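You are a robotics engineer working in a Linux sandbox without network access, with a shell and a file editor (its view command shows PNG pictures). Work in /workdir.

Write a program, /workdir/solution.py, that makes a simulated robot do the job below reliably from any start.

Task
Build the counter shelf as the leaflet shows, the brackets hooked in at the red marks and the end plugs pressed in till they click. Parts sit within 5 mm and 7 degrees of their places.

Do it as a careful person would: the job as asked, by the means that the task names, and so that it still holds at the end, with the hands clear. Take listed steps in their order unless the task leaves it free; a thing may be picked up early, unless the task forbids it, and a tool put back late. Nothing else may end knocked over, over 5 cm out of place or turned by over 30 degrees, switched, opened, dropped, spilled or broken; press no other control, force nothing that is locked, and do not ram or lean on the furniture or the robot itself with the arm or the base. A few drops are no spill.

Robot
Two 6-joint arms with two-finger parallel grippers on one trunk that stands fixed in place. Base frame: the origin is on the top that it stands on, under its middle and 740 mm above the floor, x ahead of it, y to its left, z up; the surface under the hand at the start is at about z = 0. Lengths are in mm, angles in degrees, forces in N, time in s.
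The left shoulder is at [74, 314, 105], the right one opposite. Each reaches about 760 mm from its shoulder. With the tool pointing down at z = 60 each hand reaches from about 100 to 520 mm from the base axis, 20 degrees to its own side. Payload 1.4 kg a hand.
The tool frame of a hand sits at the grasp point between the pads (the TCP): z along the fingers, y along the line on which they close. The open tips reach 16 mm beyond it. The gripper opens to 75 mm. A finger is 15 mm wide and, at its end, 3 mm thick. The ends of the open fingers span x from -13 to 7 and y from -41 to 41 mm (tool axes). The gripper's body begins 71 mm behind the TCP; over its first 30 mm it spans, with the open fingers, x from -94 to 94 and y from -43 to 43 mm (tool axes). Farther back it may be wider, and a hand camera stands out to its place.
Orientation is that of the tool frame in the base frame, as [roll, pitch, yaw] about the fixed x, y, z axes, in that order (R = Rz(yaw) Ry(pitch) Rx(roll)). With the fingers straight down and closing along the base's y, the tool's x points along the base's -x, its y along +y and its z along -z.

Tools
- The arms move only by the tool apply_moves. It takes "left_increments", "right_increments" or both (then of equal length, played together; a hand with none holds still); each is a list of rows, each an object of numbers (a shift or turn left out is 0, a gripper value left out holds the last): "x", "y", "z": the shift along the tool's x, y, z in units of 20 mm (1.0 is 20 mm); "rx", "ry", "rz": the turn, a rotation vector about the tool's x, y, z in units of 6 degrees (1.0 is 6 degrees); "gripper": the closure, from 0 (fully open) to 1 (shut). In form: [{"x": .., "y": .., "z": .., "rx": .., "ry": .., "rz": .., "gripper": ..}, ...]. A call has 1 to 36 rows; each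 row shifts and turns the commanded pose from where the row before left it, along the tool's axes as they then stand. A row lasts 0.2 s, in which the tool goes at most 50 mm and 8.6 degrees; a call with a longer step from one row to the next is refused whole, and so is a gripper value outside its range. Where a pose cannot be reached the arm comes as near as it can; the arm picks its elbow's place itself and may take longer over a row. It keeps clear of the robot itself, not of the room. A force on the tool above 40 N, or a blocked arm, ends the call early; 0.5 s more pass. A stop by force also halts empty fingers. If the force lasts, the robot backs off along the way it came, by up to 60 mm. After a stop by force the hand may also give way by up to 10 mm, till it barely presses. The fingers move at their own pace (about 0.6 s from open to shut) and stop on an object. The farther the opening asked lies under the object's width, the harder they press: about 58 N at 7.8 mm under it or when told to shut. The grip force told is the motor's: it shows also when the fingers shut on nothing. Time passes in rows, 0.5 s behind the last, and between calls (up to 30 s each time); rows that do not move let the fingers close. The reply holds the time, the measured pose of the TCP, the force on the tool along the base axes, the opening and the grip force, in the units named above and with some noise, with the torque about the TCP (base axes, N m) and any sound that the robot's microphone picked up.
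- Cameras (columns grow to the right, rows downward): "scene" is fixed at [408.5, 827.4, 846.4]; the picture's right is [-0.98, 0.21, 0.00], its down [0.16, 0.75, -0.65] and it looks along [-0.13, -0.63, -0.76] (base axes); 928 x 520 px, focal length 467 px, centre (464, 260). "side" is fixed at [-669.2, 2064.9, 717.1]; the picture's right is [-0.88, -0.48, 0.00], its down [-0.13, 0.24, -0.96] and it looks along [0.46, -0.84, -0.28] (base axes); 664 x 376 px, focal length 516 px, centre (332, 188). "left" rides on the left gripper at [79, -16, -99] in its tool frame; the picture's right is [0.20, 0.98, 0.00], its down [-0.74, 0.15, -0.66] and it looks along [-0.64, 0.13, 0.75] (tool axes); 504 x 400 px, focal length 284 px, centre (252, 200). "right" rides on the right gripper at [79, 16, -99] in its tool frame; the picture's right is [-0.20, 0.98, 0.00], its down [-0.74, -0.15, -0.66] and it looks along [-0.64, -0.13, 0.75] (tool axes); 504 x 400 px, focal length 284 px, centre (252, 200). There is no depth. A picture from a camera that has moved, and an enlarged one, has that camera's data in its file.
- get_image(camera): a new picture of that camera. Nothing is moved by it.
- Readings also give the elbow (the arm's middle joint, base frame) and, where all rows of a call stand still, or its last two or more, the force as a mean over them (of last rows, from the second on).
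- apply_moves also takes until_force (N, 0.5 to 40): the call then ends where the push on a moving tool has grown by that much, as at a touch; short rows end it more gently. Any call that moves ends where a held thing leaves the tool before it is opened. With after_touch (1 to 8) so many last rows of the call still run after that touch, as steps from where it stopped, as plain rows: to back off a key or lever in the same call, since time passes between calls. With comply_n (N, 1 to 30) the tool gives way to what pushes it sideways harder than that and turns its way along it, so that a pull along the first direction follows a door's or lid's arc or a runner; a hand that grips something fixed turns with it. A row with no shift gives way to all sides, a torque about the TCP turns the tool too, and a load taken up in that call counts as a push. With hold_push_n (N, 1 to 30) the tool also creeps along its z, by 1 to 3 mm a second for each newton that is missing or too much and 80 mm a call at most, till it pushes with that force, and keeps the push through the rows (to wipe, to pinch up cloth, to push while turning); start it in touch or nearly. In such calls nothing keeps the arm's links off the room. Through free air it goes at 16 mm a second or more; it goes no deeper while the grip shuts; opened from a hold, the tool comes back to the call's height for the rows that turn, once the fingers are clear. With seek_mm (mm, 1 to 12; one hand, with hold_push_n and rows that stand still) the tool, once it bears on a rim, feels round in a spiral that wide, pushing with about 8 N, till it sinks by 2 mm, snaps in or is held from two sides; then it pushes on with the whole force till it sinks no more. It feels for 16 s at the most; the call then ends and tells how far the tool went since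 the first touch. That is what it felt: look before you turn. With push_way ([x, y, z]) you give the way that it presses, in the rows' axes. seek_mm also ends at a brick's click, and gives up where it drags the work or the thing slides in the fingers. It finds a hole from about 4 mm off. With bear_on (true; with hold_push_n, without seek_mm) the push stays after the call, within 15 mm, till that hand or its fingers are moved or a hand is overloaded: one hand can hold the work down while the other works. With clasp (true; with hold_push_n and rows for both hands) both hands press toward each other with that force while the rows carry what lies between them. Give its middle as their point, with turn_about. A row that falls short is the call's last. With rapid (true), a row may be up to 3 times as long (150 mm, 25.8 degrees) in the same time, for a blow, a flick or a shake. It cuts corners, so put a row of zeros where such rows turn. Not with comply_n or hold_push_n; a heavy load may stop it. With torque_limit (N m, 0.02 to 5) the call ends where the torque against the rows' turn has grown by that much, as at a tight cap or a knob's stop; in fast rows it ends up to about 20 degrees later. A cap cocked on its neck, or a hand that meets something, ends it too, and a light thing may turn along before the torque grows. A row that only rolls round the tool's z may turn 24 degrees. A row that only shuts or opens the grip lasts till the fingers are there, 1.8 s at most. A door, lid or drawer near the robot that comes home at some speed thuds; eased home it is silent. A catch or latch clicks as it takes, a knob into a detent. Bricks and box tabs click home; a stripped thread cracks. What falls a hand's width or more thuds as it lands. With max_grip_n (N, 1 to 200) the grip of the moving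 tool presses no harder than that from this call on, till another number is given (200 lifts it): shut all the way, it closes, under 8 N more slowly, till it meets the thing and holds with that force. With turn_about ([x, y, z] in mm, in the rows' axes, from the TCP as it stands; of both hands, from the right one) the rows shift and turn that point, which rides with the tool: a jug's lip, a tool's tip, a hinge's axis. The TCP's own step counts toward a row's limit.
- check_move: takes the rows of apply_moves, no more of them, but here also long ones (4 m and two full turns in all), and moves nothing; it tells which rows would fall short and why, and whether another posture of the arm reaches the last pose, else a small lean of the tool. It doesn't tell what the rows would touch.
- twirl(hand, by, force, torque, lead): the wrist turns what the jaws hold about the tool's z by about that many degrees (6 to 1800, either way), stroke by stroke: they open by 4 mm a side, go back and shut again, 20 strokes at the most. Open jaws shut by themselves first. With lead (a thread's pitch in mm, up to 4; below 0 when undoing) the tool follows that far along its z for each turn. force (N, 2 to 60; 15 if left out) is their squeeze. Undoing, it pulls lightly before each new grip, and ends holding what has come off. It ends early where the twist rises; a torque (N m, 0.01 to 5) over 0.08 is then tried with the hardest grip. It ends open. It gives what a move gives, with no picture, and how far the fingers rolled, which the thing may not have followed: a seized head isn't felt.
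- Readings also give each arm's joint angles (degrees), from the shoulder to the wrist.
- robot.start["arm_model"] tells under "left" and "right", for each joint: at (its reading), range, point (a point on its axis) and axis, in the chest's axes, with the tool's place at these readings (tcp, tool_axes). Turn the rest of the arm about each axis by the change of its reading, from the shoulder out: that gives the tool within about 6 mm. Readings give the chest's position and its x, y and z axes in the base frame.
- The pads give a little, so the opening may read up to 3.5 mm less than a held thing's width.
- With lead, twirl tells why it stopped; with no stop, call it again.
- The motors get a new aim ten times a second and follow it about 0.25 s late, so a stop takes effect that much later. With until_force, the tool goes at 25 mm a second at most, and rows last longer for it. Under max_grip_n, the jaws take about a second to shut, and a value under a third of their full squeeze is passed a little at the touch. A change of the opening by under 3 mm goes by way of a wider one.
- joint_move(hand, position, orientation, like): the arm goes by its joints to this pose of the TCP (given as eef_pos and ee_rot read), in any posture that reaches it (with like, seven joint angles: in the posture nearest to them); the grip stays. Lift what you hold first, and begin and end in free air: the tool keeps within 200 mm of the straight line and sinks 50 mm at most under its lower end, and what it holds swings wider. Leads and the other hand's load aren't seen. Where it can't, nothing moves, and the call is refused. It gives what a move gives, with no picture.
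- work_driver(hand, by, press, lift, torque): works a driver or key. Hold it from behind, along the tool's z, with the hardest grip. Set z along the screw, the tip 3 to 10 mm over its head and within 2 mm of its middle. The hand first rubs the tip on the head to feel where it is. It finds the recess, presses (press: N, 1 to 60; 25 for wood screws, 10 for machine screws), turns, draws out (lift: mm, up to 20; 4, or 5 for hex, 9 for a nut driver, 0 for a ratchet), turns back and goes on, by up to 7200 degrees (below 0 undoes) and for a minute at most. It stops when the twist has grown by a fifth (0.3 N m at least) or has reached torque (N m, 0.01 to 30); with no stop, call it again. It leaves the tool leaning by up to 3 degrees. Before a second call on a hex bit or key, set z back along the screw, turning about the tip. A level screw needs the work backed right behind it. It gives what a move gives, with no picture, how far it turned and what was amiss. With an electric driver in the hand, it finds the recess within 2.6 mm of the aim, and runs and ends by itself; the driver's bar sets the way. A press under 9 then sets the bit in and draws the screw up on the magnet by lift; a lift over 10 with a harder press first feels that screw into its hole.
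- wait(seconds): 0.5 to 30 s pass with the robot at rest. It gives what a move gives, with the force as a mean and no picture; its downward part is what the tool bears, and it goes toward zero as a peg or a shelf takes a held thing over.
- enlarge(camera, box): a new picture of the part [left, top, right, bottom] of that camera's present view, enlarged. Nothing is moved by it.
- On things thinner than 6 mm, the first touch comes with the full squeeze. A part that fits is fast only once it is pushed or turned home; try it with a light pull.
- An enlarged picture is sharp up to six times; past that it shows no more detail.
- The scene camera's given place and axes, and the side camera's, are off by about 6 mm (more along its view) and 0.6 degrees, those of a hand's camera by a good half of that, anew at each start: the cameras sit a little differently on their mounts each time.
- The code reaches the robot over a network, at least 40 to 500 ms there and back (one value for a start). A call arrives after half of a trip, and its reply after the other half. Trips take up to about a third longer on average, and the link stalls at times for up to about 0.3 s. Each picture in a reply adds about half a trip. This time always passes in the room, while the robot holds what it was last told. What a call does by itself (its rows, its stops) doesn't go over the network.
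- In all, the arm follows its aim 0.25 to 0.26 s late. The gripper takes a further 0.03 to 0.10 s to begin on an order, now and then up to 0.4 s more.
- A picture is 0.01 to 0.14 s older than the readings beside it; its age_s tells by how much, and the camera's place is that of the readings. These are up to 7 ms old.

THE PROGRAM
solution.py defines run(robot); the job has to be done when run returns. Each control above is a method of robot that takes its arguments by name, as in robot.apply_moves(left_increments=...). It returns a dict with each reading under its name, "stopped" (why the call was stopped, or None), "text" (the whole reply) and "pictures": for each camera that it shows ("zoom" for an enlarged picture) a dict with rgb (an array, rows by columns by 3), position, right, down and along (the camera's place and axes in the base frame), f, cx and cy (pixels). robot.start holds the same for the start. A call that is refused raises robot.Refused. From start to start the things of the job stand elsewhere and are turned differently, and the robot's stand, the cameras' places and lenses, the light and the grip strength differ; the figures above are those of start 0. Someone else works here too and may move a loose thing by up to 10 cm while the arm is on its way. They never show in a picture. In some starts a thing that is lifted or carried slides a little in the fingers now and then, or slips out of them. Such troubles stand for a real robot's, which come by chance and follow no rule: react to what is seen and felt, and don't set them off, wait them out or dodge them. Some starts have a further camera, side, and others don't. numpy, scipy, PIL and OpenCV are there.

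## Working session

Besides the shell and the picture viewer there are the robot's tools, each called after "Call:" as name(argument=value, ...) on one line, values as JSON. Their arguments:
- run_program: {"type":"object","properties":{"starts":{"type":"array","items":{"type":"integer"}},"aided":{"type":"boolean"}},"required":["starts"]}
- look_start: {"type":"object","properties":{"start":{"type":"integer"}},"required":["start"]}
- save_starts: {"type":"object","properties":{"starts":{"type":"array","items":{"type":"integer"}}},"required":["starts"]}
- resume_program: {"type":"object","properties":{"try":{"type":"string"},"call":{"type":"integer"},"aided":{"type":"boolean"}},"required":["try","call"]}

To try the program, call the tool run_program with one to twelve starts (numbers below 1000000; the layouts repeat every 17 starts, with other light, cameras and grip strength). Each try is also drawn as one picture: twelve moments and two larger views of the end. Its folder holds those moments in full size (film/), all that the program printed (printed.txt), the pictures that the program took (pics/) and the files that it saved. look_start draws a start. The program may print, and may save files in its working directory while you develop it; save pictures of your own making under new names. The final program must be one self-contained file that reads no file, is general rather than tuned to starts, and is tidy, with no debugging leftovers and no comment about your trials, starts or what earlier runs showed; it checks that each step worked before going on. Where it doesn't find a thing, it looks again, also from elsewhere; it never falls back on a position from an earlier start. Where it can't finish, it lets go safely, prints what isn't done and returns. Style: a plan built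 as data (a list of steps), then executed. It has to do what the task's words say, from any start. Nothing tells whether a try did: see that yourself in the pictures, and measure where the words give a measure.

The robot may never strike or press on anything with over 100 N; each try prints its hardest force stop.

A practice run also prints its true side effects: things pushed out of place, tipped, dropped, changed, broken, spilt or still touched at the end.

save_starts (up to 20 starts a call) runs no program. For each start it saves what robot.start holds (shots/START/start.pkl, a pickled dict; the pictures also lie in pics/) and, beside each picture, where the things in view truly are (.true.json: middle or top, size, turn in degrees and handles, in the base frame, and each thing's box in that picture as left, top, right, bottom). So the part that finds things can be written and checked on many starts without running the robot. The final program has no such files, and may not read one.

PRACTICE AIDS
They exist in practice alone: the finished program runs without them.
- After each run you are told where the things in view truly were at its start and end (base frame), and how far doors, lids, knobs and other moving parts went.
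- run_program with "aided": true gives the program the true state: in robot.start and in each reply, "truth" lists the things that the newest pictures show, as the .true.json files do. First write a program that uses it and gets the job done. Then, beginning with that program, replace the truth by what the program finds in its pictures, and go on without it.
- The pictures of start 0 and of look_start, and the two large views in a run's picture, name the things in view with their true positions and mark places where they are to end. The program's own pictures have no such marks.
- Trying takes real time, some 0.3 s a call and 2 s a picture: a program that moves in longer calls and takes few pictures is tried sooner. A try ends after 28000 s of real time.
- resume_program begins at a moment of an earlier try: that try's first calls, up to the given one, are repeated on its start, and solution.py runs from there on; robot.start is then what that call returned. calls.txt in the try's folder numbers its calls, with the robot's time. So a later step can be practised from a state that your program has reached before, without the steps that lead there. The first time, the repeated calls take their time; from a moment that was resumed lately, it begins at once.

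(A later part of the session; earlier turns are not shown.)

View /workdir/v/m.png

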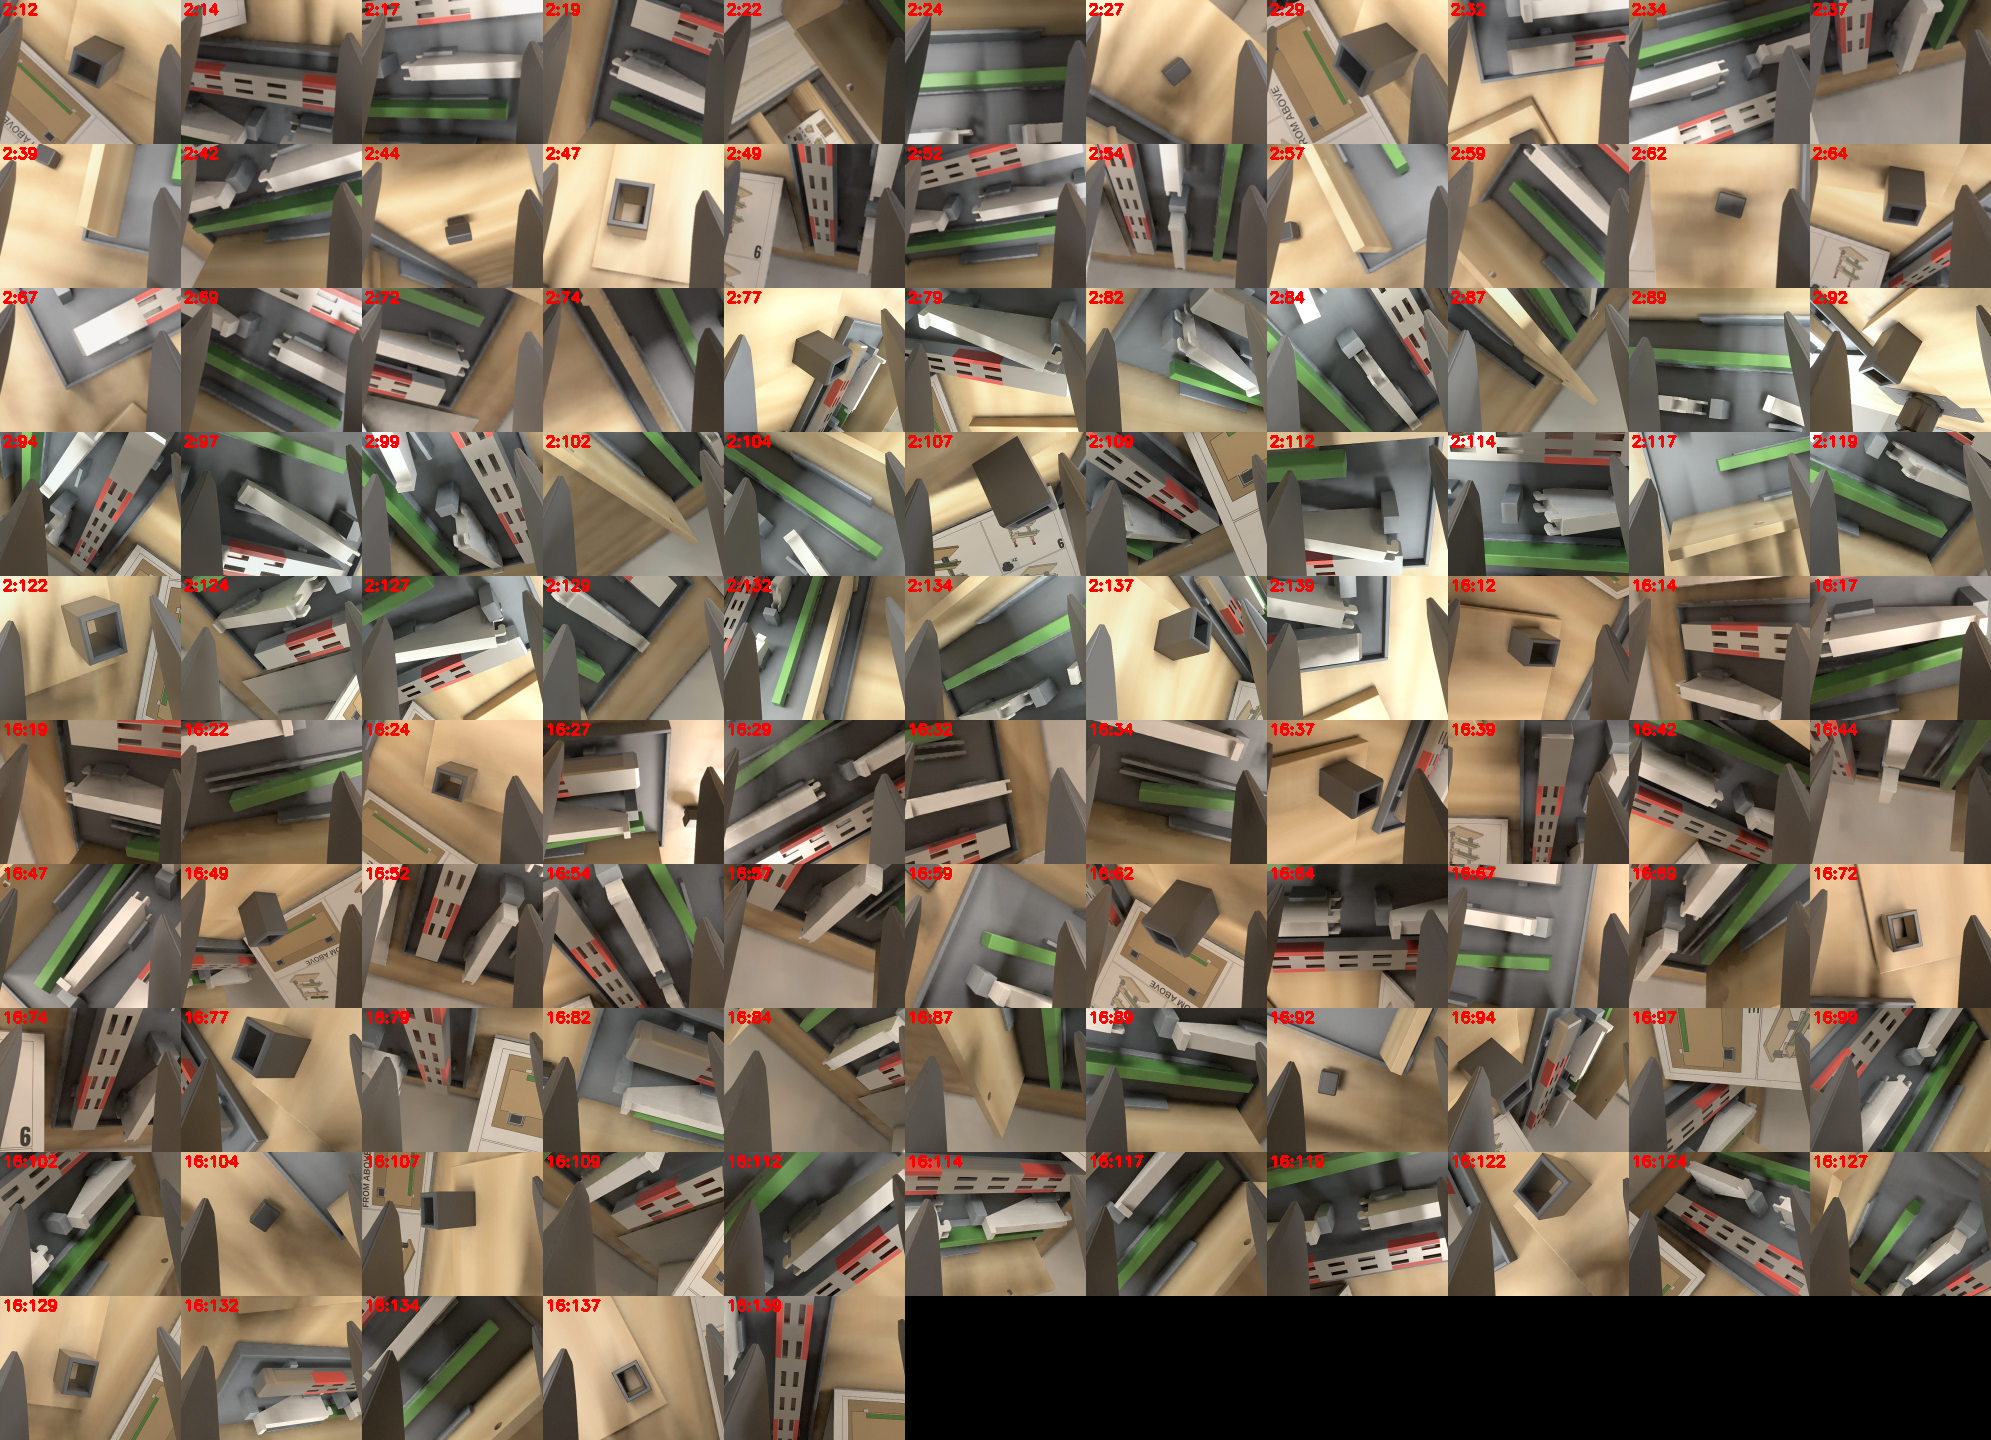

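```bash
cd /workdir && ls -la . src dev && wc -l src/*.py dev/*.py
```

```text
.:
total 48
drwxr-xr-x  9 agent agent 4096 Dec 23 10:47 .
drwxr-xr-x 22 root  root  4096 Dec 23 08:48 ..
drwxr-xr-x  3 agent agent 4096 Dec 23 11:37 dev
drwxr-xr-x  2 agent agent 4096 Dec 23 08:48 pics
drwxr-xr-x 26 agent agent 4096 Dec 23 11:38 runs
drwxr-xr-x 18 agent agent 4096 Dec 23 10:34 shots
-rw-r--r--  1 agent agent 1896 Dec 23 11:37 solution.py
drwxr-xr-x  2 agent agent 4096 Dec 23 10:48 src
drwxr-xr-x  3 agent agent 4096 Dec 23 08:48 start0
-rw-r--r--  1 agent agent  734 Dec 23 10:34 tab.py
drwxr-xr-x  2 agent agent 4096 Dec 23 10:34 v

dev:
total 84
drwxr-xr-x 3 agent agent 4096 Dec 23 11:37 .
drwxr-xr-x 9 agent agent 4096 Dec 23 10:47 ..
drwxr-xr-x 2 agent agent 4096 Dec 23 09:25 __pycache__
-rw-r--r-- 1 agent agent 1505 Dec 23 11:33 cal.py
-rw-r--r-- 1 agent agent 1666 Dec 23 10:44 fake.py
-rw-r--r-- 1 agent agent 4645 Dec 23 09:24 kin.py
-rw-r--r-- 1 agent agent 2575 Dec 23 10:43 lib.py
-rw-r--r-- 1 agent agent  687 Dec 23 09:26 mont.py
-rw-r--r-- 1 agent agent 2102 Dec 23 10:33 params.json
-rw-r--r-- 1 agent agent 2957 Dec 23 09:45 parts0.py
-rw-r--r-- 1 agent agent 5003 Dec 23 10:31 pfit.py
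-rw-r--r-- 1 agent agent 1185 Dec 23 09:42 rect.py
-rw-r--r-- 1 agent agent 2840 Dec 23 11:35 reg.py
-rw-r--r-- 1 agent agent 1581 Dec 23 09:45 t1.py
-rw-r--r-- 1 agent agent  704 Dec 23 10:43 t2.py
-rw-r--r-- 1 agent agent  613 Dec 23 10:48 t3.py
-rw-r--r-- 1 agent agent  375 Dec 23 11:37 t4.py
-rw-r--r-- 1 agent agent  684 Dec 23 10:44 world0.py
-rw-r--r-- 1 agent agent  735 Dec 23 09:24 zero.py

src:
total 60
drwxr-xr-x 2 agent agent  4096 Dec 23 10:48 .
drwxr-xr-x 9 agent agent  4096 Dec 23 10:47 ..
-rw-r--r-- 1 agent agent  2090 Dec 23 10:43 a_math.py
-rw-r--r-- 1 agent agent  4926 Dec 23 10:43 b_shapes.py
-rw-r--r-- 1 agent agent  3791 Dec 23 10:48 c_parts.py
-rw-r--r-- 1 agent agent 18374 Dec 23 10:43 d_vision.py
-rw-r--r-- 1 agent agent  6558 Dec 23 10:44 e_arm.py
-rw-r--r-- 1 agent agent  7224 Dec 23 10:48 f_motion.py
   86 src/a_math.py
   99 src/b_shapes.py
   81 src/c_parts.py
  357 src/d_vision.py
  139 src/e_arm.py
  144 src/f_motion.py
   23 dev/cal.py
   29 dev/fake.py
   96 dev/kin.py
   46 dev/lib.py
   13 dev/mont.py
   46 dev/parts0.py
   89 dev/pfit.py
   20 dev/rect.py
   40 dev/reg.py
   32 dev/t1.py
    9 dev/t2.py
   10 dev/t3.py
    4 dev/t4.py
   12 dev/world0.py
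   17 dev/zero.py
 1392 total
```

```bash
cd /workdir && cat src/a_math.py src/b_shapes.py src/c_parts.py
```

```text
import functools
import itertools

import cv2
import numpy as np
from scipy.spatial import ConvexHull
from scipy.spatial.transform import Rotation


# ---------------------------------------------------------------------------
# Poses (4 x 4 matrices; mm and degrees)
# ---------------------------------------------------------------------------

def rot(vector):
    """The rotation matrix of a rotation vector."""
    return cv2.Rodrigues(np.radians(np.asarray(vector, float)))[0]


def rotvec(matrix):
    return np.degrees(Rotation.from_matrix(matrix[..., :3, :3]).as_rotvec())


def pose(position=(0, 0, 0), rotation=None):
    T = np.eye(4)
    T[:3, 3] = position
    if rotation is not None:
        T[:3, :3] = rotation
    return T


def shift(x=0.0, y=0.0, z=0.0):
    return pose((x, y, z))


def turn(x=0.0, y=0.0, z=0.0):
    """Turns about the fixed x, y and z axes, in that order."""
    return pose(rotation=rot((0, 0, z)) @ rot((0, y, 0)) @ rot((x, 0, 0)))


def inv(T):
    return pose(-T[:3, :3].T @ T[:3, 3], T[:3, :3].T)


def apply(T, points):
    return np.asarray(points, float) @ T[:3, :3].T + T[:3, 3]


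def norm(v):
    return np.linalg.norm(v, axis=-1)


def unit(v):
    v = np.asarray(v, float)
    return v / (norm(v)[..., None] + 1e-12)


def frame(position, z, y):
    """The pose with this z axis, and its y axis as near to y as can be."""
    z = unit(z)
    x = unit(np.cross(y, z))
    return pose(position, np.column_stack([x, np.cross(z, x), z]))


def nudged(T, twist, pivot):
    """T turned by twist[3:] about the pivot and shifted by twist[:3]."""
    R = rot(twist[3:])
    return pose(pivot + twist[:3] - R @ pivot, R) @ T


def difference(A, B, point=(0, 0, 0)):
    """The shift of a point of A, and the turn, that bring A to B."""
    return np.r_[apply(B, point) - apply(A, point), rotvec(B[:3, :3] @ A[:3, :3].T)]


def blend(A, B, share):
    return nudged(A, share * difference(A, B), A[:3, 3])


def heading(T, axis=0):
    return np.degrees(np.arctan2(T[1, axis], T[0, axis]))


def wrap(angle):
    return (angle + 180) % 360 - 180


# ---------------------------------------------------------------------------
# Shapes: unions of convex pieces, with their edges and colours
# ---------------------------------------------------------------------------

GREY, WOOD, RED, GREEN = range(4)
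PLANES = 10
SPACING = 1.5


def box(x, y, z):
    """A box from its three ranges; a single number is a half width."""
    return np.array(list(itertools.product(*[(-r, r) if np.isscalar(r) else r for r in (x, y, z)])), float)


def layers(*levels):
    """The convex piece through rectangles (x, y, height)."""
    return np.vstack([box(x, y, (z, z))[::2] for x, y, z in levels])


def prism(x, outline):
    """The convex piece with this outline in y and z, over a range of x."""
    return np.array([(a, y, z) for a in x for y, z in outline], float)


def ring(x, y, z, radius, corners=8):
    a = (np.arange(corners) + 0.5) * 2 * np.pi / corners
    return np.column_stack([x + radius * np.cos(a), y + radius * np.sin(a), np.full(corners, z)])


def patch(x, y, z):
    """The outline of a rectangle; one of its three ranges is (v, v)."""
    corners = np.unique(box(x, y, z), axis=0)
    return corners[[0, 1, 3, 2]]


class Shape:
    """pieces: (corners, colour, bevel); marks: (outline, normal, colour inside or None)."""

    def __init__(self, pieces, marks=()):
        self.corners = np.vstack([p[0] for p in pieces])
        self.centre = (self.corners.min(0) + self.corners.max(0)) / 2
        self.radius = norm(self.corners - self.centre).max()
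        hulls = [ConvexHull(p[0]) for p in pieces]
        planes = [h.equations[np.unique(h.equations.round(4), axis=0, return_index=True)[1]] for h in hulls]
        self.planes = np.array([p[np.arange(PLANES) % len(p)] for p in planes])
        self.balls = np.array([[*p[0].mean(0), norm(p[0] - p[0].mean(0)).max()] for p in pieces])
        self._sample_edges(pieces, hulls, marks)
        self._sample_faces(pieces, hulls, marks)

    def depth(self, points):
        """How far the points lie outside; never more than the true distance."""
        return (points @ self.planes[:, :, :3].transpose(0, 2, 1) + self.planes[:, None, :, 3]).max(2).min(0)

    def _sample_edges(self, pieces, hulls, marks):
        edges = []
        for (corners, _, bevel), hull in zip(pieces, hulls):
            for face, others in enumerate(hull.neighbors):
                for corner, other in enumerate(others):
                    n1, n2 = hull.equations[[face, other], :3]
                    if face < other and n1 @ n2 < 0.999:
                        a, b = corners[np.delete(hull.simplices[face], corner)]
                        edges.append((a, b, n1, n2, bevel, False))
        for outline, normal, _ in marks:
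            edges += [(a, b, unit(normal), unit(normal), 0, True) for a, b in zip(outline, np.roll(outline, 1, 0))]
        rows = []
        for number, (a, b, n1, n2, bevel, marked) in enumerate(edges):
            length = norm(b - a)
            count = max(1, int((length - 2 * bevel) / SPACING))
            at = (bevel + (np.arange(count) + 0.5) / count * (length - 2 * bevel)) / length
            same = [*unit(b - a), *n1, *n2, bevel, marked, number, length]
            rows.append(np.column_stack([a + at[:, None] * (b - a), np.tile(same, (count, 1))]))
        rows = np.vstack(rows)
        point, way, n1 = rows[:, :3], rows[:, 3:6], rows[:, 6:9]
        inside = sum(self.depth(point + 0.12 * (np.cos(a) * n1 + np.sin(a) * np.cross(way, n1))) < 0
                     for a in (np.arange(24) + 0.5) * np.pi / 12)
        rows = rows[(rows[:, 13] > 0) | ((inside != 12) & (inside < 23))]
        self.point, self.way, self.n1, self.n2 = (rows[:, k:k + 3] for k in (0, 3, 6, 9))
        self.bevel, self.edge, self.length = rows[:, 12], rows[:, 14].astype(int), rows[:, 15]

    def _sample_faces(self, pieces, hulls, marks):
        random = np.random.default_rng(0)
        rows = []
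        for (corners, colour, _), hull in zip(pieces, hulls):
            a, b, c = corners[hull.simplices].transpose(1, 0, 2)
            area = norm(np.cross(b - a, c - a))
            count = int(np.clip(hull.area / 12, 20, 500))
            face = random.choice(len(area), count, p=area / area.sum())
            mix = random.dirichlet((1.5, 1.5, 1.5), count)
            point = np.einsum("ij,ijk->ik", mix, corners[hull.simplices[face]])
            rows.append(np.column_stack([point, hull.equations[face, :3], np.full(count, colour)]))
        rows = np.vstack(rows)
        rows = rows[self.depth(rows[:, :3] + 0.3 * rows[:, 3:6]) > 0]
        for outline, _, colour in marks:
            if colour is not None:
                rows[((rows[:, :3] > outline.min(0) - 0.3) & (rows[:, :3] < outline.max(0) + 0.3)).all(1), 6] = colour
        rows = rows[random.permutation(len(rows))]
        self.skin, self.skin_normal, self.skin_colour = rows[:, :3], rows[:, 3:6], rows[:, 6].astype(int)


# ---------------------------------------------------------------------------
# The kit. In the finished shelf x runs along it, y to its back and z up
# ---------------------------------------------------------------------------

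SOCKET_X, SOCKET_Y, PLINTH_TOP = 120.0, 55.0, 17.0
PEG_X, HOLE_Y = 85.0, -38.0


def plinth_shape():
    pieces, marks = [(box(170, 85, (0, PLINTH_TOP)), WOOD, 1)], []
    for x in (-SOCKET_X, SOCKET_X):
        pieces.append((layers((18.5, 15.4, PLINTH_TOP), (18.5, 15.4, 69)) + (x, SOCKET_Y, 0), GREY, 0))
        marks.append((patch(15.5, 12.5, (69, 69)) + (x, SOCKET_Y, 0), (0, 0, 1), None))
    return Shape(pieces, marks)


def upright_shape():
    """Its origin is the middle of its foot."""
    marks = [(patch(10.6, 7.6, (280, 280)), (0, 0, 1), None)]
    for s in (-1, 1):
        marks += [(patch((3.3 * s, 7.7 * s), (-10, -10), (z, z + 18)), (0, -1, 0), None) for z in range(62, 223, 32)]
        for z in (62, 190):
            marks += [(patch((8.1 * s, 13.1 * s), (-10, -10), (z, z + 50)), (0, -1, 0), RED),
                      (patch((13.1 * s, 13.1 * s), 10, (z, z + 50)), (s, 0, 0), RED)]
    return Shape([(layers((11.5, 8.5, 0), (13.1, 10, 3), (13.1, 10, 280)), GREY, 0)], marks)


def bracket_shape():
    """Its origin is the top of its heel."""
    pieces = [(prism((-6.8, 6.8), [(0, 0), (0, -48), (-12, -48), (-106, -14), (-106, 0)]), GREY, 0),
              (box(6.8, (-106, -100), (0, 6)), GREY, 0)]
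    hook = [(3.7, -2), (8, -2), (9.5, -3.5), (9.5, -12.4), (8, -13.9), (5.2, -13.9), (3.7, -12.4)]
    for z, x in itertools.product((0, -32), ((4.2, 6.8), (-6.8, -4.2))):
        pieces += [(box(x, (0, 3.7), (z - 8, z - 2)), GREY, 0), (prism(x, hook) + (0, 0, z), GREY, 0)]
    return Shape(pieces)


def board_shape():
    """Its origin is the middle of its underside."""
    pieces, marks = [(box(160, 48, (0, 10)), WOOD, 1)], []
    for s in (-1, 1):
        pieces.append((layers((4, (-28, 30), 0), (2, (-26, 28), -6)) + (106 * s, 0, 0), WOOD, 0))
        marks += [(ring(PEG_X * s, HOLE_Y, z, 3.6), (0, 0, z - 5), None) for z in (0, 10)]
    return Shape(pieces, marks)


def rail_shape():
    """Its origin is the middle of its underside."""
    pieces = [(box(120, 6, (0, 20)), GREEN, 1)]
    for x in (-PEG_X, PEG_X):
        pieces += [(np.vstack([ring(x, 0, 0, 3.2, 6), ring(x, 0, -4.5, 3.2, 6)]), GREEN, 0),
                   (np.vstack([ring(x, 0, -4.5, 3.2, 6), ring(x, 0, -8, 1.5, 6)]), GREEN, 0)]
    return Shape(pieces)


def plug_shape():
    """Its origin is the middle of its head's underside."""
    return Shape([(box(13, 10, (0, 14)), GREY, 1.5), (layers((10, 6.5, 0), (10, 6.5, -8), (8.3, 4.8, -10)), GREY, 0)])


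def tray_shape(side):
    """Its y runs away from the robot; side is 1 for the left tray and -1 for the right one."""
    boxes = [box(110, 170, (0, 8))]
    for s in (-1, 1):
        boxes += [box((106 * s, 110 * s), 170, (8, 18)), box(106, (166 * s, 170 * s), (8, 18)),
                  box((25 + 4 * s, 25 + 8 * s), (-82, 122), (8, 19)), box((-98, -58), (90 * s, 100 * s), (8, 18)),
                  box((79 + 6 * s, 79 + 10 * s), 55, (8, 38))]
        boxes += [box((-25 + 8 * s, -25 + 12 * s), (y - 52, y - 20), (8, 30)) for y in (0, 155)]
    boxes += [box((-34, -16), (y - 134, y - 122), (8, 41)) for y in (0, 155)]
    return Shape([(corners * (-side, 1, 1), GREY, 0.7) for corners in boxes])


def leaflet_shape():
    return Shape([(prism((-210, 210), [(-96.5, 0), (96.5, 0), (39, 265), (37, 265)]), GREY, 0)])


SHAPES = {"plinth": plinth_shape(), "upright": upright_shape(), "bracket": bracket_shape(), "board": board_shape(),
          "rail": rail_shape(), "plug": plug_shape(), "left tray": tray_shape(1), "right tray": tray_shape(-1),
          "leaflet": leaflet_shape()}
```

```bash
cd /workdir && cat src/d_vision.py
```

```text
# ---------------------------------------------------------------------------
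# Seeing: the edges of the shapes are fitted to the edges in the pictures
# ---------------------------------------------------------------------------

BINS = 12
RANDOM = np.random.default_rng(1)


class Body:
    """A frame, with or without a shape, placed in its parent's frame."""

    def __init__(self, name, shape=None, local=None, parent=None):
        self.name, self.shape, self.parent = name, shape, parent
        self.local = np.eye(4) if local is None else local.copy()

    @property
    def pose(self):
        return self.local if self.parent is None else self.parent.pose @ self.local

    @pose.setter
    def pose(self, T):
        self.local = T.copy() if self.parent is None else inv(self.parent.pose) @ T

    @property
    def middle(self):
        return apply(self.pose, self.shape.centre)

    def attach(self, parent):
        T = self.pose
        self.parent = parent
        self.pose = T

    def chain(self):
        return [self] + (self.parent.chain() if self.parent else [])


def camera_pose(picture):
    return frame(picture["position"], picture["along"], picture["down"])


def solids(bodies):
    """The planes and bounding balls of all pieces of these bodies, in the base frame."""
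    planes, balls = [np.zeros((0, PLANES, 4))], [np.zeros((0, 4))]
    for body in bodies:
        T = body.pose
        planes.append(body.shape.planes @ inv(T))
        balls.append(np.column_stack([apply(T, body.shape.balls[:, :3]), body.shape.balls[:, 3]]))
    return np.vstack(planes), np.vstack(balls)


def hidden(eye, points, blockers, slack=0.6):
    """Which of the points some solid hides from the eye."""
    planes, balls = blockers
    rays = points - eye
    length = norm(rays)
    along = (balls[:, :3] - eye) @ unit(rays).T
    near = (norm(balls[:, :3] - eye)[:, None] ** 2 - along ** 2 < balls[:, 3:] ** 2) & (along - balls[:, 3:] < length)
    piece, ray = np.nonzero(near)
    start = (planes[:, :, :3] @ eye + planes[:, :, 3] + 0.05)[piece]
    slope = np.einsum("ijk,ik->ij", planes[piece, :, :3], rays[ray]) + 1e-9
    enters = np.where(slope < 0, -start / slope, -np.inf).max(1, initial=-np.inf)
    leaves = np.where(slope > 0, -start / slope, np.inf).min(1, initial=np.inf)
    result = np.zeros(len(points), bool)
    result[ray[(enters < leaves) & (enters > 0) & (enters < 1 - slack / length[ray])]] = True
    return result


class View:
    """One picture, taken by the camera that rides on a body."""

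    def __init__(self, picture, camera, white=(1, 1, 1)):
        self.camera, self.f = camera, float(picture["f"])
        self.centre = np.array([picture["cx"], picture["cy"]], float) - 0.5
        self.rgb = np.asarray(picture["rgb"], np.float32)
        self.size = np.array(self.rgb.shape[1::-1])
        mix = np.array([[0.33, 0.34, 0.33], [0.5, -0.5, 0], [0.25, 0.25, -0.5]], np.float32)
        smooth = cv2.GaussianBlur(self.rgb @ mix.T, (0, 0), 0.9)
        self.gx = cv2.Sobel(smooth, cv2.CV_32F, 1, 0, scale=0.125)
        self.gy = cv2.Sobel(smooth, cv2.CV_32F, 0, 1, scale=0.125)
        self.noise = max(0.25, float(np.percentile(np.sqrt((self.gx ** 2 + self.gy ** 2).sum(2))[::3, ::3], 40)))
        self.colour = self._colours(cv2.GaussianBlur(self.rgb, (0, 0), 1.2) / np.float32(white))
        self.distance = self._edge_distances()

    @staticmethod
    def _colours(rgb):
        """For each of the four colours, how well each pixel agrees with it (0 to 1)."""
        r, g, b = np.log(rgb + 8).transpose(2, 0, 1)
        red = np.clip((r - g - 0.4) / 0.2, 0, 1) * np.clip((0.45 - (g - b)) / 0.2, 0, 1)
        green = np.clip((g - r - 0.06) / 0.15, 0, 1) * np.clip((g - b - 0.15) / 0.2, 0, 1)
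        rest = (1 - red) * (1 - green)
        wood = rest * np.clip((r - b - 0.15) / 0.2, 0, 1)
        grey = rest * np.clip((0.55 - abs(r - b)) / 0.2, 0, 1)
        return np.array([grey, wood, red, green], np.float32)

    def _edge_distances(self):
        """For each edge direction, each pixel's distance from an edge of that direction."""
        gx, gy = (cv2.GaussianBlur(g, (0, 0), 0.8) for g in (self.gx, self.gy))
        xx, yy, xy = (gx * gx).sum(2), (gy * gy).sum(2), (gx * gy).sum(2)
        angle = 0.5 * np.arctan2(2 * xy, xx - yy)
        size = np.minimum(np.sqrt(xx + yy) * (100 / self.noise), 30000)
        edges = cv2.Canny((size * np.cos(angle)).astype(np.int16), (size * np.sin(angle)).astype(np.int16),
                          220, 400, L2gradient=True) > 0
        _, labels, stats, _ = cv2.connectedComponentsWithStats(edges.astype(np.uint8))
        edges &= stats[labels, cv2.CC_STAT_AREA] > 6
        rows, columns = np.nonzero(edges)
        turned = angle[rows, columns] * BINS / np.pi
        maps = np.empty((BINS, *edges.shape), np.float32)
        for k in range(BINS):
            blank = np.ones(edges.shape, np.uint8)
            own = abs((turned - k + BINS / 2) % BINS - BINS / 2) < 1
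            blank[rows[own], columns[own]] = 0
            maps[k] = cv2.distanceTransform(blank, cv2.DIST_L2, 3)
        return np.minimum(maps, 1000)

    def project(self, points):
        """The pixels and depths of points of the base frame."""
        p = apply(inv(self.camera.pose), points)
        depth = np.maximum(p[..., 2], 1.0)
        return self.centre + self.f * p[..., :2] / depth[..., None], depth

    def shows(self, pixels, border=3):
        return ((pixels > border) & (pixels < self.size - 1 - border)).all(-1)

    def lookup(self, maps, layer, pixels):
        """The maps' values at the pixels, and which of these lie in the picture."""
        width, height = self.size
        u, v = (pixels[..., 0] + 0.5).astype(np.int32), (pixels[..., 1] + 0.5).astype(np.int32)
        within = (u >= 0) & (u < width) & (v >= 0) & (v < height)
        return maps.ravel().take((layer * height + v) * width + u, mode="clip"), within

    def edges_across(self, pixels, normals, reach):
        """The offsets and strengths of the edges that cross short lines along the normals."""
        steps = np.arange(-reach, reach + 1, dtype=np.float32)
        along = normals[:, ::-1] * (1, -1)
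        gx = gy = 0
        for side in (-1.5, 0, 1.5):
            at = ((pixels + side * along)[:, None] + steps[:, None] * normals[:, None]).astype(np.float32)
            gx = gx + cv2.remap(self.gx, at, None, cv2.INTER_LINEAR) / 3
            gy = gy + cv2.remap(self.gy, at, None, cv2.INTER_LINEAR) / 3
        across = norm(gx * normals[:, None, :1] + gy * normals[:, None, 1:]) / self.noise
        askew = norm(gx * along[:, None, :1] + gy * along[:, None, 1:]) / self.noise
        before, at, after = across[:, :-2], across[:, 1:-1], across[:, 2:]
        peak = (at > before) & (at >= after) & (at > 2) & (askew[:, 1:-1] < 0.8 + 0.35 * at)
        halo = cv2.dilate(across.astype(np.float32), np.ones((1, 9), np.uint8))[:, 1:-1]
        strength = np.where(peak, np.clip((at - 1.5) / 4, 0, 1) * (at / (halo + 1e-6)) ** 1.5, 0)
        offset = steps[1:-1] + 0.5 * (before - after) / np.minimum(before - 2 * at + after, -1e-6)
        best = np.argsort(-strength, 1)[:, :4]
        return np.take_along_axis(offset, best, 1).clip(-reach, reach), np.take_along_axis(strength, best, 1)


class Outline:
    """The edge points and face points of a body that a view should show."""

    def __init__(self, view, body, blockers, most=260, border=3):
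        self.view, self.body = view, body
        shape, T, eye = body.shape, body.pose, view.camera.pose[:3, 3]
        own_eye = apply(inv(T), eye)
        sight = unit(own_eye - shape.point)
        front1, front2 = (sight * shape.n1).sum(1), (sight * shape.n2).sum(1)
        middle = unit(shape.n1 + shape.n2)
        rim = unit(np.cross(shape.way, sight))
        rim *= np.sign((rim * middle).sum(1))[:, None]
        crease = (front1 > 0) & (front2 > 0)
        point = shape.point + shape.bevel[:, None] * (np.where(crease[:, None], middle, rim) - shape.n1 - shape.n2)
        pixels, depth = view.project(apply(T, point))
        seen = view.shows(pixels, border) & (depth > 15) & (np.maximum(front1, front2) > 0.05)
        seen &= (abs((sight * shape.way).sum(1)) < 0.97) & (shape.length * view.f / depth > 5)
        seen &= ~crease | (np.minimum(front1, front2) > 0.05)
        index = np.nonzero(seen)[0]
        index = index[~hidden(eye, apply(T, shape.point[index]), blockers)]
        stride = max(1.0, len(index) / most)
        index = index[np.arange(0, len(index) - 0.5, stride).astype(int)]
        self.index, self.point, self.way, self.crease = index, point[index], shape.way[index], crease[index]
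        self.blur = np.hypot(0.15, shape.bevel[index] * np.where(self.crease, 0.5, 0.1))
        scale = view.f / depth[index]
        self.weight = np.minimum(1, SPACING * stride / np.maximum(np.clip(shape.length[index], 6, 25), 8 / scale))
        self.weight *= np.where(self.crease & (shape.bevel[index] > 0), 0.5, 1)
        skin = apply(T, shape.skin)
        index = np.nonzero(((unit(own_eye - shape.skin) * shape.skin_normal).sum(1) > 0.25)
                           & view.shows(view.project(skin)[0], border))[0][:400]
        index = index[~hidden(eye, skin[index], blockers)][:most // 3]
        self.skin, self.colour = shape.skin[index], shape.skin_colour[index]
        self.found = self.strength = None

    def lines(self):
        """The edge points in the base frame, their pixels, normals there, and spreads in pixels."""
        T = self.body.pose
        points = apply(T, self.point)
        pixels, depth = self.view.project(points)
        along = unit(self.view.project(apply(T, self.point + 0.1 * self.way))[0] - pixels)
        return points, pixels, along[:, ::-1] * (1, -1), np.hypot(0.45, self.blur * self.view.f / depth)

    def collect(self, reach):
        _, pixels, normals, _ = self.lines()
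        offset, self.strength = self.view.edges_across(pixels, normals, reach)
        self.found = pixels[:, None] + offset[..., None] * normals[:, None]

    def match(self, slack):
        """Each point's offset to its likeliest edges, and how sure that is."""
        points, pixels, normals, spread = self.lines()
        offsets = ((self.found - pixels[:, None]) * normals[:, None]).sum(2)
        spread = np.hypot(spread, slack)
        odds = self.strength * np.exp(-0.5 * (offsets / (1.5 * spread[:, None])) ** 2)
        total = odds.sum(1)
        return points, normals, (odds * offsets).sum(1) / (total + 1e-9), total / (total + 0.12), spread

    def colour_share(self):
        if not len(self.skin):
            return 1.0
        pixels = self.view.project(apply(self.body.pose, self.skin))[0]
        value, within = self.view.lookup(self.view.colour, self.colour, pixels)
        return float(value[within].mean()) if within.any() else 1.0


def support(outlines):
    """The share of the outlines that lies on edges, lessened where the colours are wrong."""
    outlines = [o for o in outlines if len(o.point)]
    if not outlines:
        return 0.0
    weights = [o.weight * np.where(o.crease, 0.6, 1) for o in outlines]
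    return float(sum((w @ o.match(0)[3]) / 0.89 * min(1, 0.3 + o.colour_share()) for w, o in zip(weights, outlines))
                 / sum(w.sum() for w in weights))


class Fit:
    """Moves some bodies, each within its spread (mm and degrees along its parent's axes), to agree with views."""

    def __init__(self, spreads, pivots=None):
        self.bodies = list(spreads)
        self.spread = np.maximum(np.concatenate([np.resize(np.repeat(s, 6 // len(s)), 6) for s in spreads.values()]), 1e-3)
        self.start = [b.local.copy() for b in self.bodies]
        self.pivot = [np.asarray((pivots or {}).get(b, apply(b.local, b.shape.centre if b.shape else (0, 0, 0))), float)
                      for b in self.bodies]
        self.state = np.zeros(len(self.spread))
        self.cov = np.diag(self.spread ** 2)
        self.outlines = []

    def set(self, state):
        self.state = state
        for k, body in enumerate(self.bodies):
            body.local = nudged(self.start[k], state[6 * k:6 * k + 6], self.pivot[k])

    def motion(self, points, body, base):
        """How points of a body move against the base body with the state (points x 3 x state)."""
        J = np.zeros((len(points), 3, len(self.state)))
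        own, other = body.chain(), base.chain()
        for k, free in enumerate(self.bodies):
            sign = (free in own) - (free in other)
            if sign:
                T = free.parent.pose if free.parent else np.eye(4)
                arm = points - apply(T, self.pivot[k] + self.state[6 * k:6 * k + 3])
                J[:, :, 6 * k:6 * k + 3] = sign * T[:3, :3]
                J[:, :, 6 * k + 3:6 * k + 6] = sign * np.radians(np.cross(T[:3, :3].T, arm[:, None])).transpose(0, 2, 1)
        return J

    def pixel_motion(self, points, body, view):
        C = view.camera.pose
        p = apply(inv(C), points)
        depth = np.maximum(p[:, 2], 1)[:, None, None]
        J = C[:3, :3].T @ self.motion(points, body, view.camera)
        return view.f / depth * (J[:, :2] - p[:, :2, None] / depth * J[:, 2:])

    def doubt(self, point, body, base):
        """The covariance of a point of a body against the base body, along the base frame's axes."""
        J = self.motion(apply(body.pose, [point]), body, base)[0]
        return J @ self.cov @ J.T

    def solve(self, outlines, slacks):
        for slack in slacks:
            info = np.diag(self.spread ** -2.0)
            pull = -self.state / self.spread ** 2
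            for outline in outlines:
                points, normals, offset, sure, spread = outline.match(0 if outline in self.outlines else slack)
                A = np.einsum("ij,ijk->ik", normals, self.pixel_motion(points, outline.body, outline.view))
                weighted = A.T * (sure * outline.weight / spread ** 2)
                info += weighted @ A
                pull += weighted @ offset
            self.cov = np.linalg.inv(info)
            self.set(self.state + self.cov @ pull)

    def guesses(self, outlines, count, tries):
        """The best few distinct states from a search, coarse to fine, through what is still in doubt."""
        view = outlines[0].view
        root = np.linalg.cholesky(self.cov + 1e-9 * np.eye(len(self.cov)))
        lines = [o.lines() for o in outlines]
        skins = [apply(o.body.pose, o.skin) for o in outlines]
        pixels = np.vstack([line[1] for line in lines] + [view.project(s)[0] for s in skins])
        J = np.vstack([self.pixel_motion(p, o.body, view)
                       for p, o in zip([line[0] for line in lines] + skins, outlines * 2)]) @ root
        normals = np.vstack([line[2] for line in lines])
        layer = np.round(np.arctan2(normals[:, 1], normals[:, 0]) * BINS / np.pi).astype(int) % BINS
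        weight = np.concatenate([o.weight * np.where(o.crease, 0.6, 1) for o in outlines])
        colour = np.concatenate([o.colour for o in outlines])
        n = len(layer)
        _, size, axes = np.linalg.svd(J.reshape(-1, len(root)) / np.sqrt(len(J)), full_matrices=False)
        size, axes = size[:7][size[:7] > 0.7], axes[:7][size[:7] > 0.7]
        if not len(size) or size[0] < 1.5:
            return [self.state]
        moves = (J @ axes.T).reshape(-1, len(size)).T.astype(np.float32)
        weight = (weight / weight.sum()).astype(np.float32)
        tint = np.where(colour >= RED, 3, 1).astype(np.float32)
        reach = 2.0
        while np.prod(np.maximum(1, 3.5 * size / reach)) > tries:
            reach *= 1.15
        trial = np.vstack([np.zeros(len(size)), 1.25 * RANDOM.standard_normal((tries, len(size)))])
        while True:
            at = (trial.astype(np.float32) @ moves).reshape(len(trial), -1, 2) + pixels.astype(np.float32)
            distance, within = view.lookup(view.distance, layer, at[:, :n])
            score = np.where(within, 1 / (1 + (distance / np.float32(0.6 * reach + 1)) ** 2), np.float32(0.4)) @ weight
            if len(colour):
                value, within = view.lookup(view.colour, colour, at[:, n:])
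                score += 0.5 * np.where(within, value, np.float32(0.6)) @ tint / tint.sum()
            score -= 0.004 * (trial ** 2).sum(1)
            order = np.argsort(-score)[:600]
            last = reach <= 2
            kept = trial[order[:1]]
            for candidate in trial[order]:
                if norm((kept - candidate) * size).min() > (6 if last else 0.8 * reach):
                    kept = np.vstack([kept, candidate])
                    if len(kept) >= (count if last else 24):
                        break
            if last:
                return [self.state + root @ axes.T @ k for k in kept]
            noise = RANDOM.standard_normal((len(kept), tries // 64, len(size))) * np.minimum(0.5 * reach / size, 0.6)
            trial = np.vstack([kept, (kept[:, None] + noise).reshape(-1, len(size))])
            reach *= 0.68

    def add(self, view, bodies, scene, least=0.4, tries=4000, count=3):
        """Fits the bodies to one more view. Gives their support, or 0 and changes nothing if it is under least."""
        def outlines(most, border=3):
            blockers = solids(scene)
            return [o for o in (Outline(view, b, blockers, most, border) for b in bodies) if len(o.point) > 3]

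        before, best = (self.state, self.cov), (-1, None)
        rough = outlines(max(60, 180 // len(bodies)), -25)
        for state in self.guesses(rough, count, tries) if rough else []:
            self.set(state)
            for reach, slacks in ((9, (3, 3, 2)), (5, (1.5, 1, 0.5, 0))):
                new = outlines(260)
                for outline in new:
                    outline.collect(reach)
                self.solve(self.outlines + new, slacks)
            value = support(new)
            moved = self.state - before[0]
            rank = value - 0.003 * moved @ np.linalg.solve(before[1], moved)
            if rank > best[0] and sum(o.weight.sum() for o in new) > 1.5:
                best = (rank, (value, new, self.state, self.cov))
        if best[0] < least:
            self.set(before[0])
            self.cov = before[1]
            return 0.0
        value, new, state, self.cov = best[1]
        self.set(state)
        self.outlines += new
        return value
```

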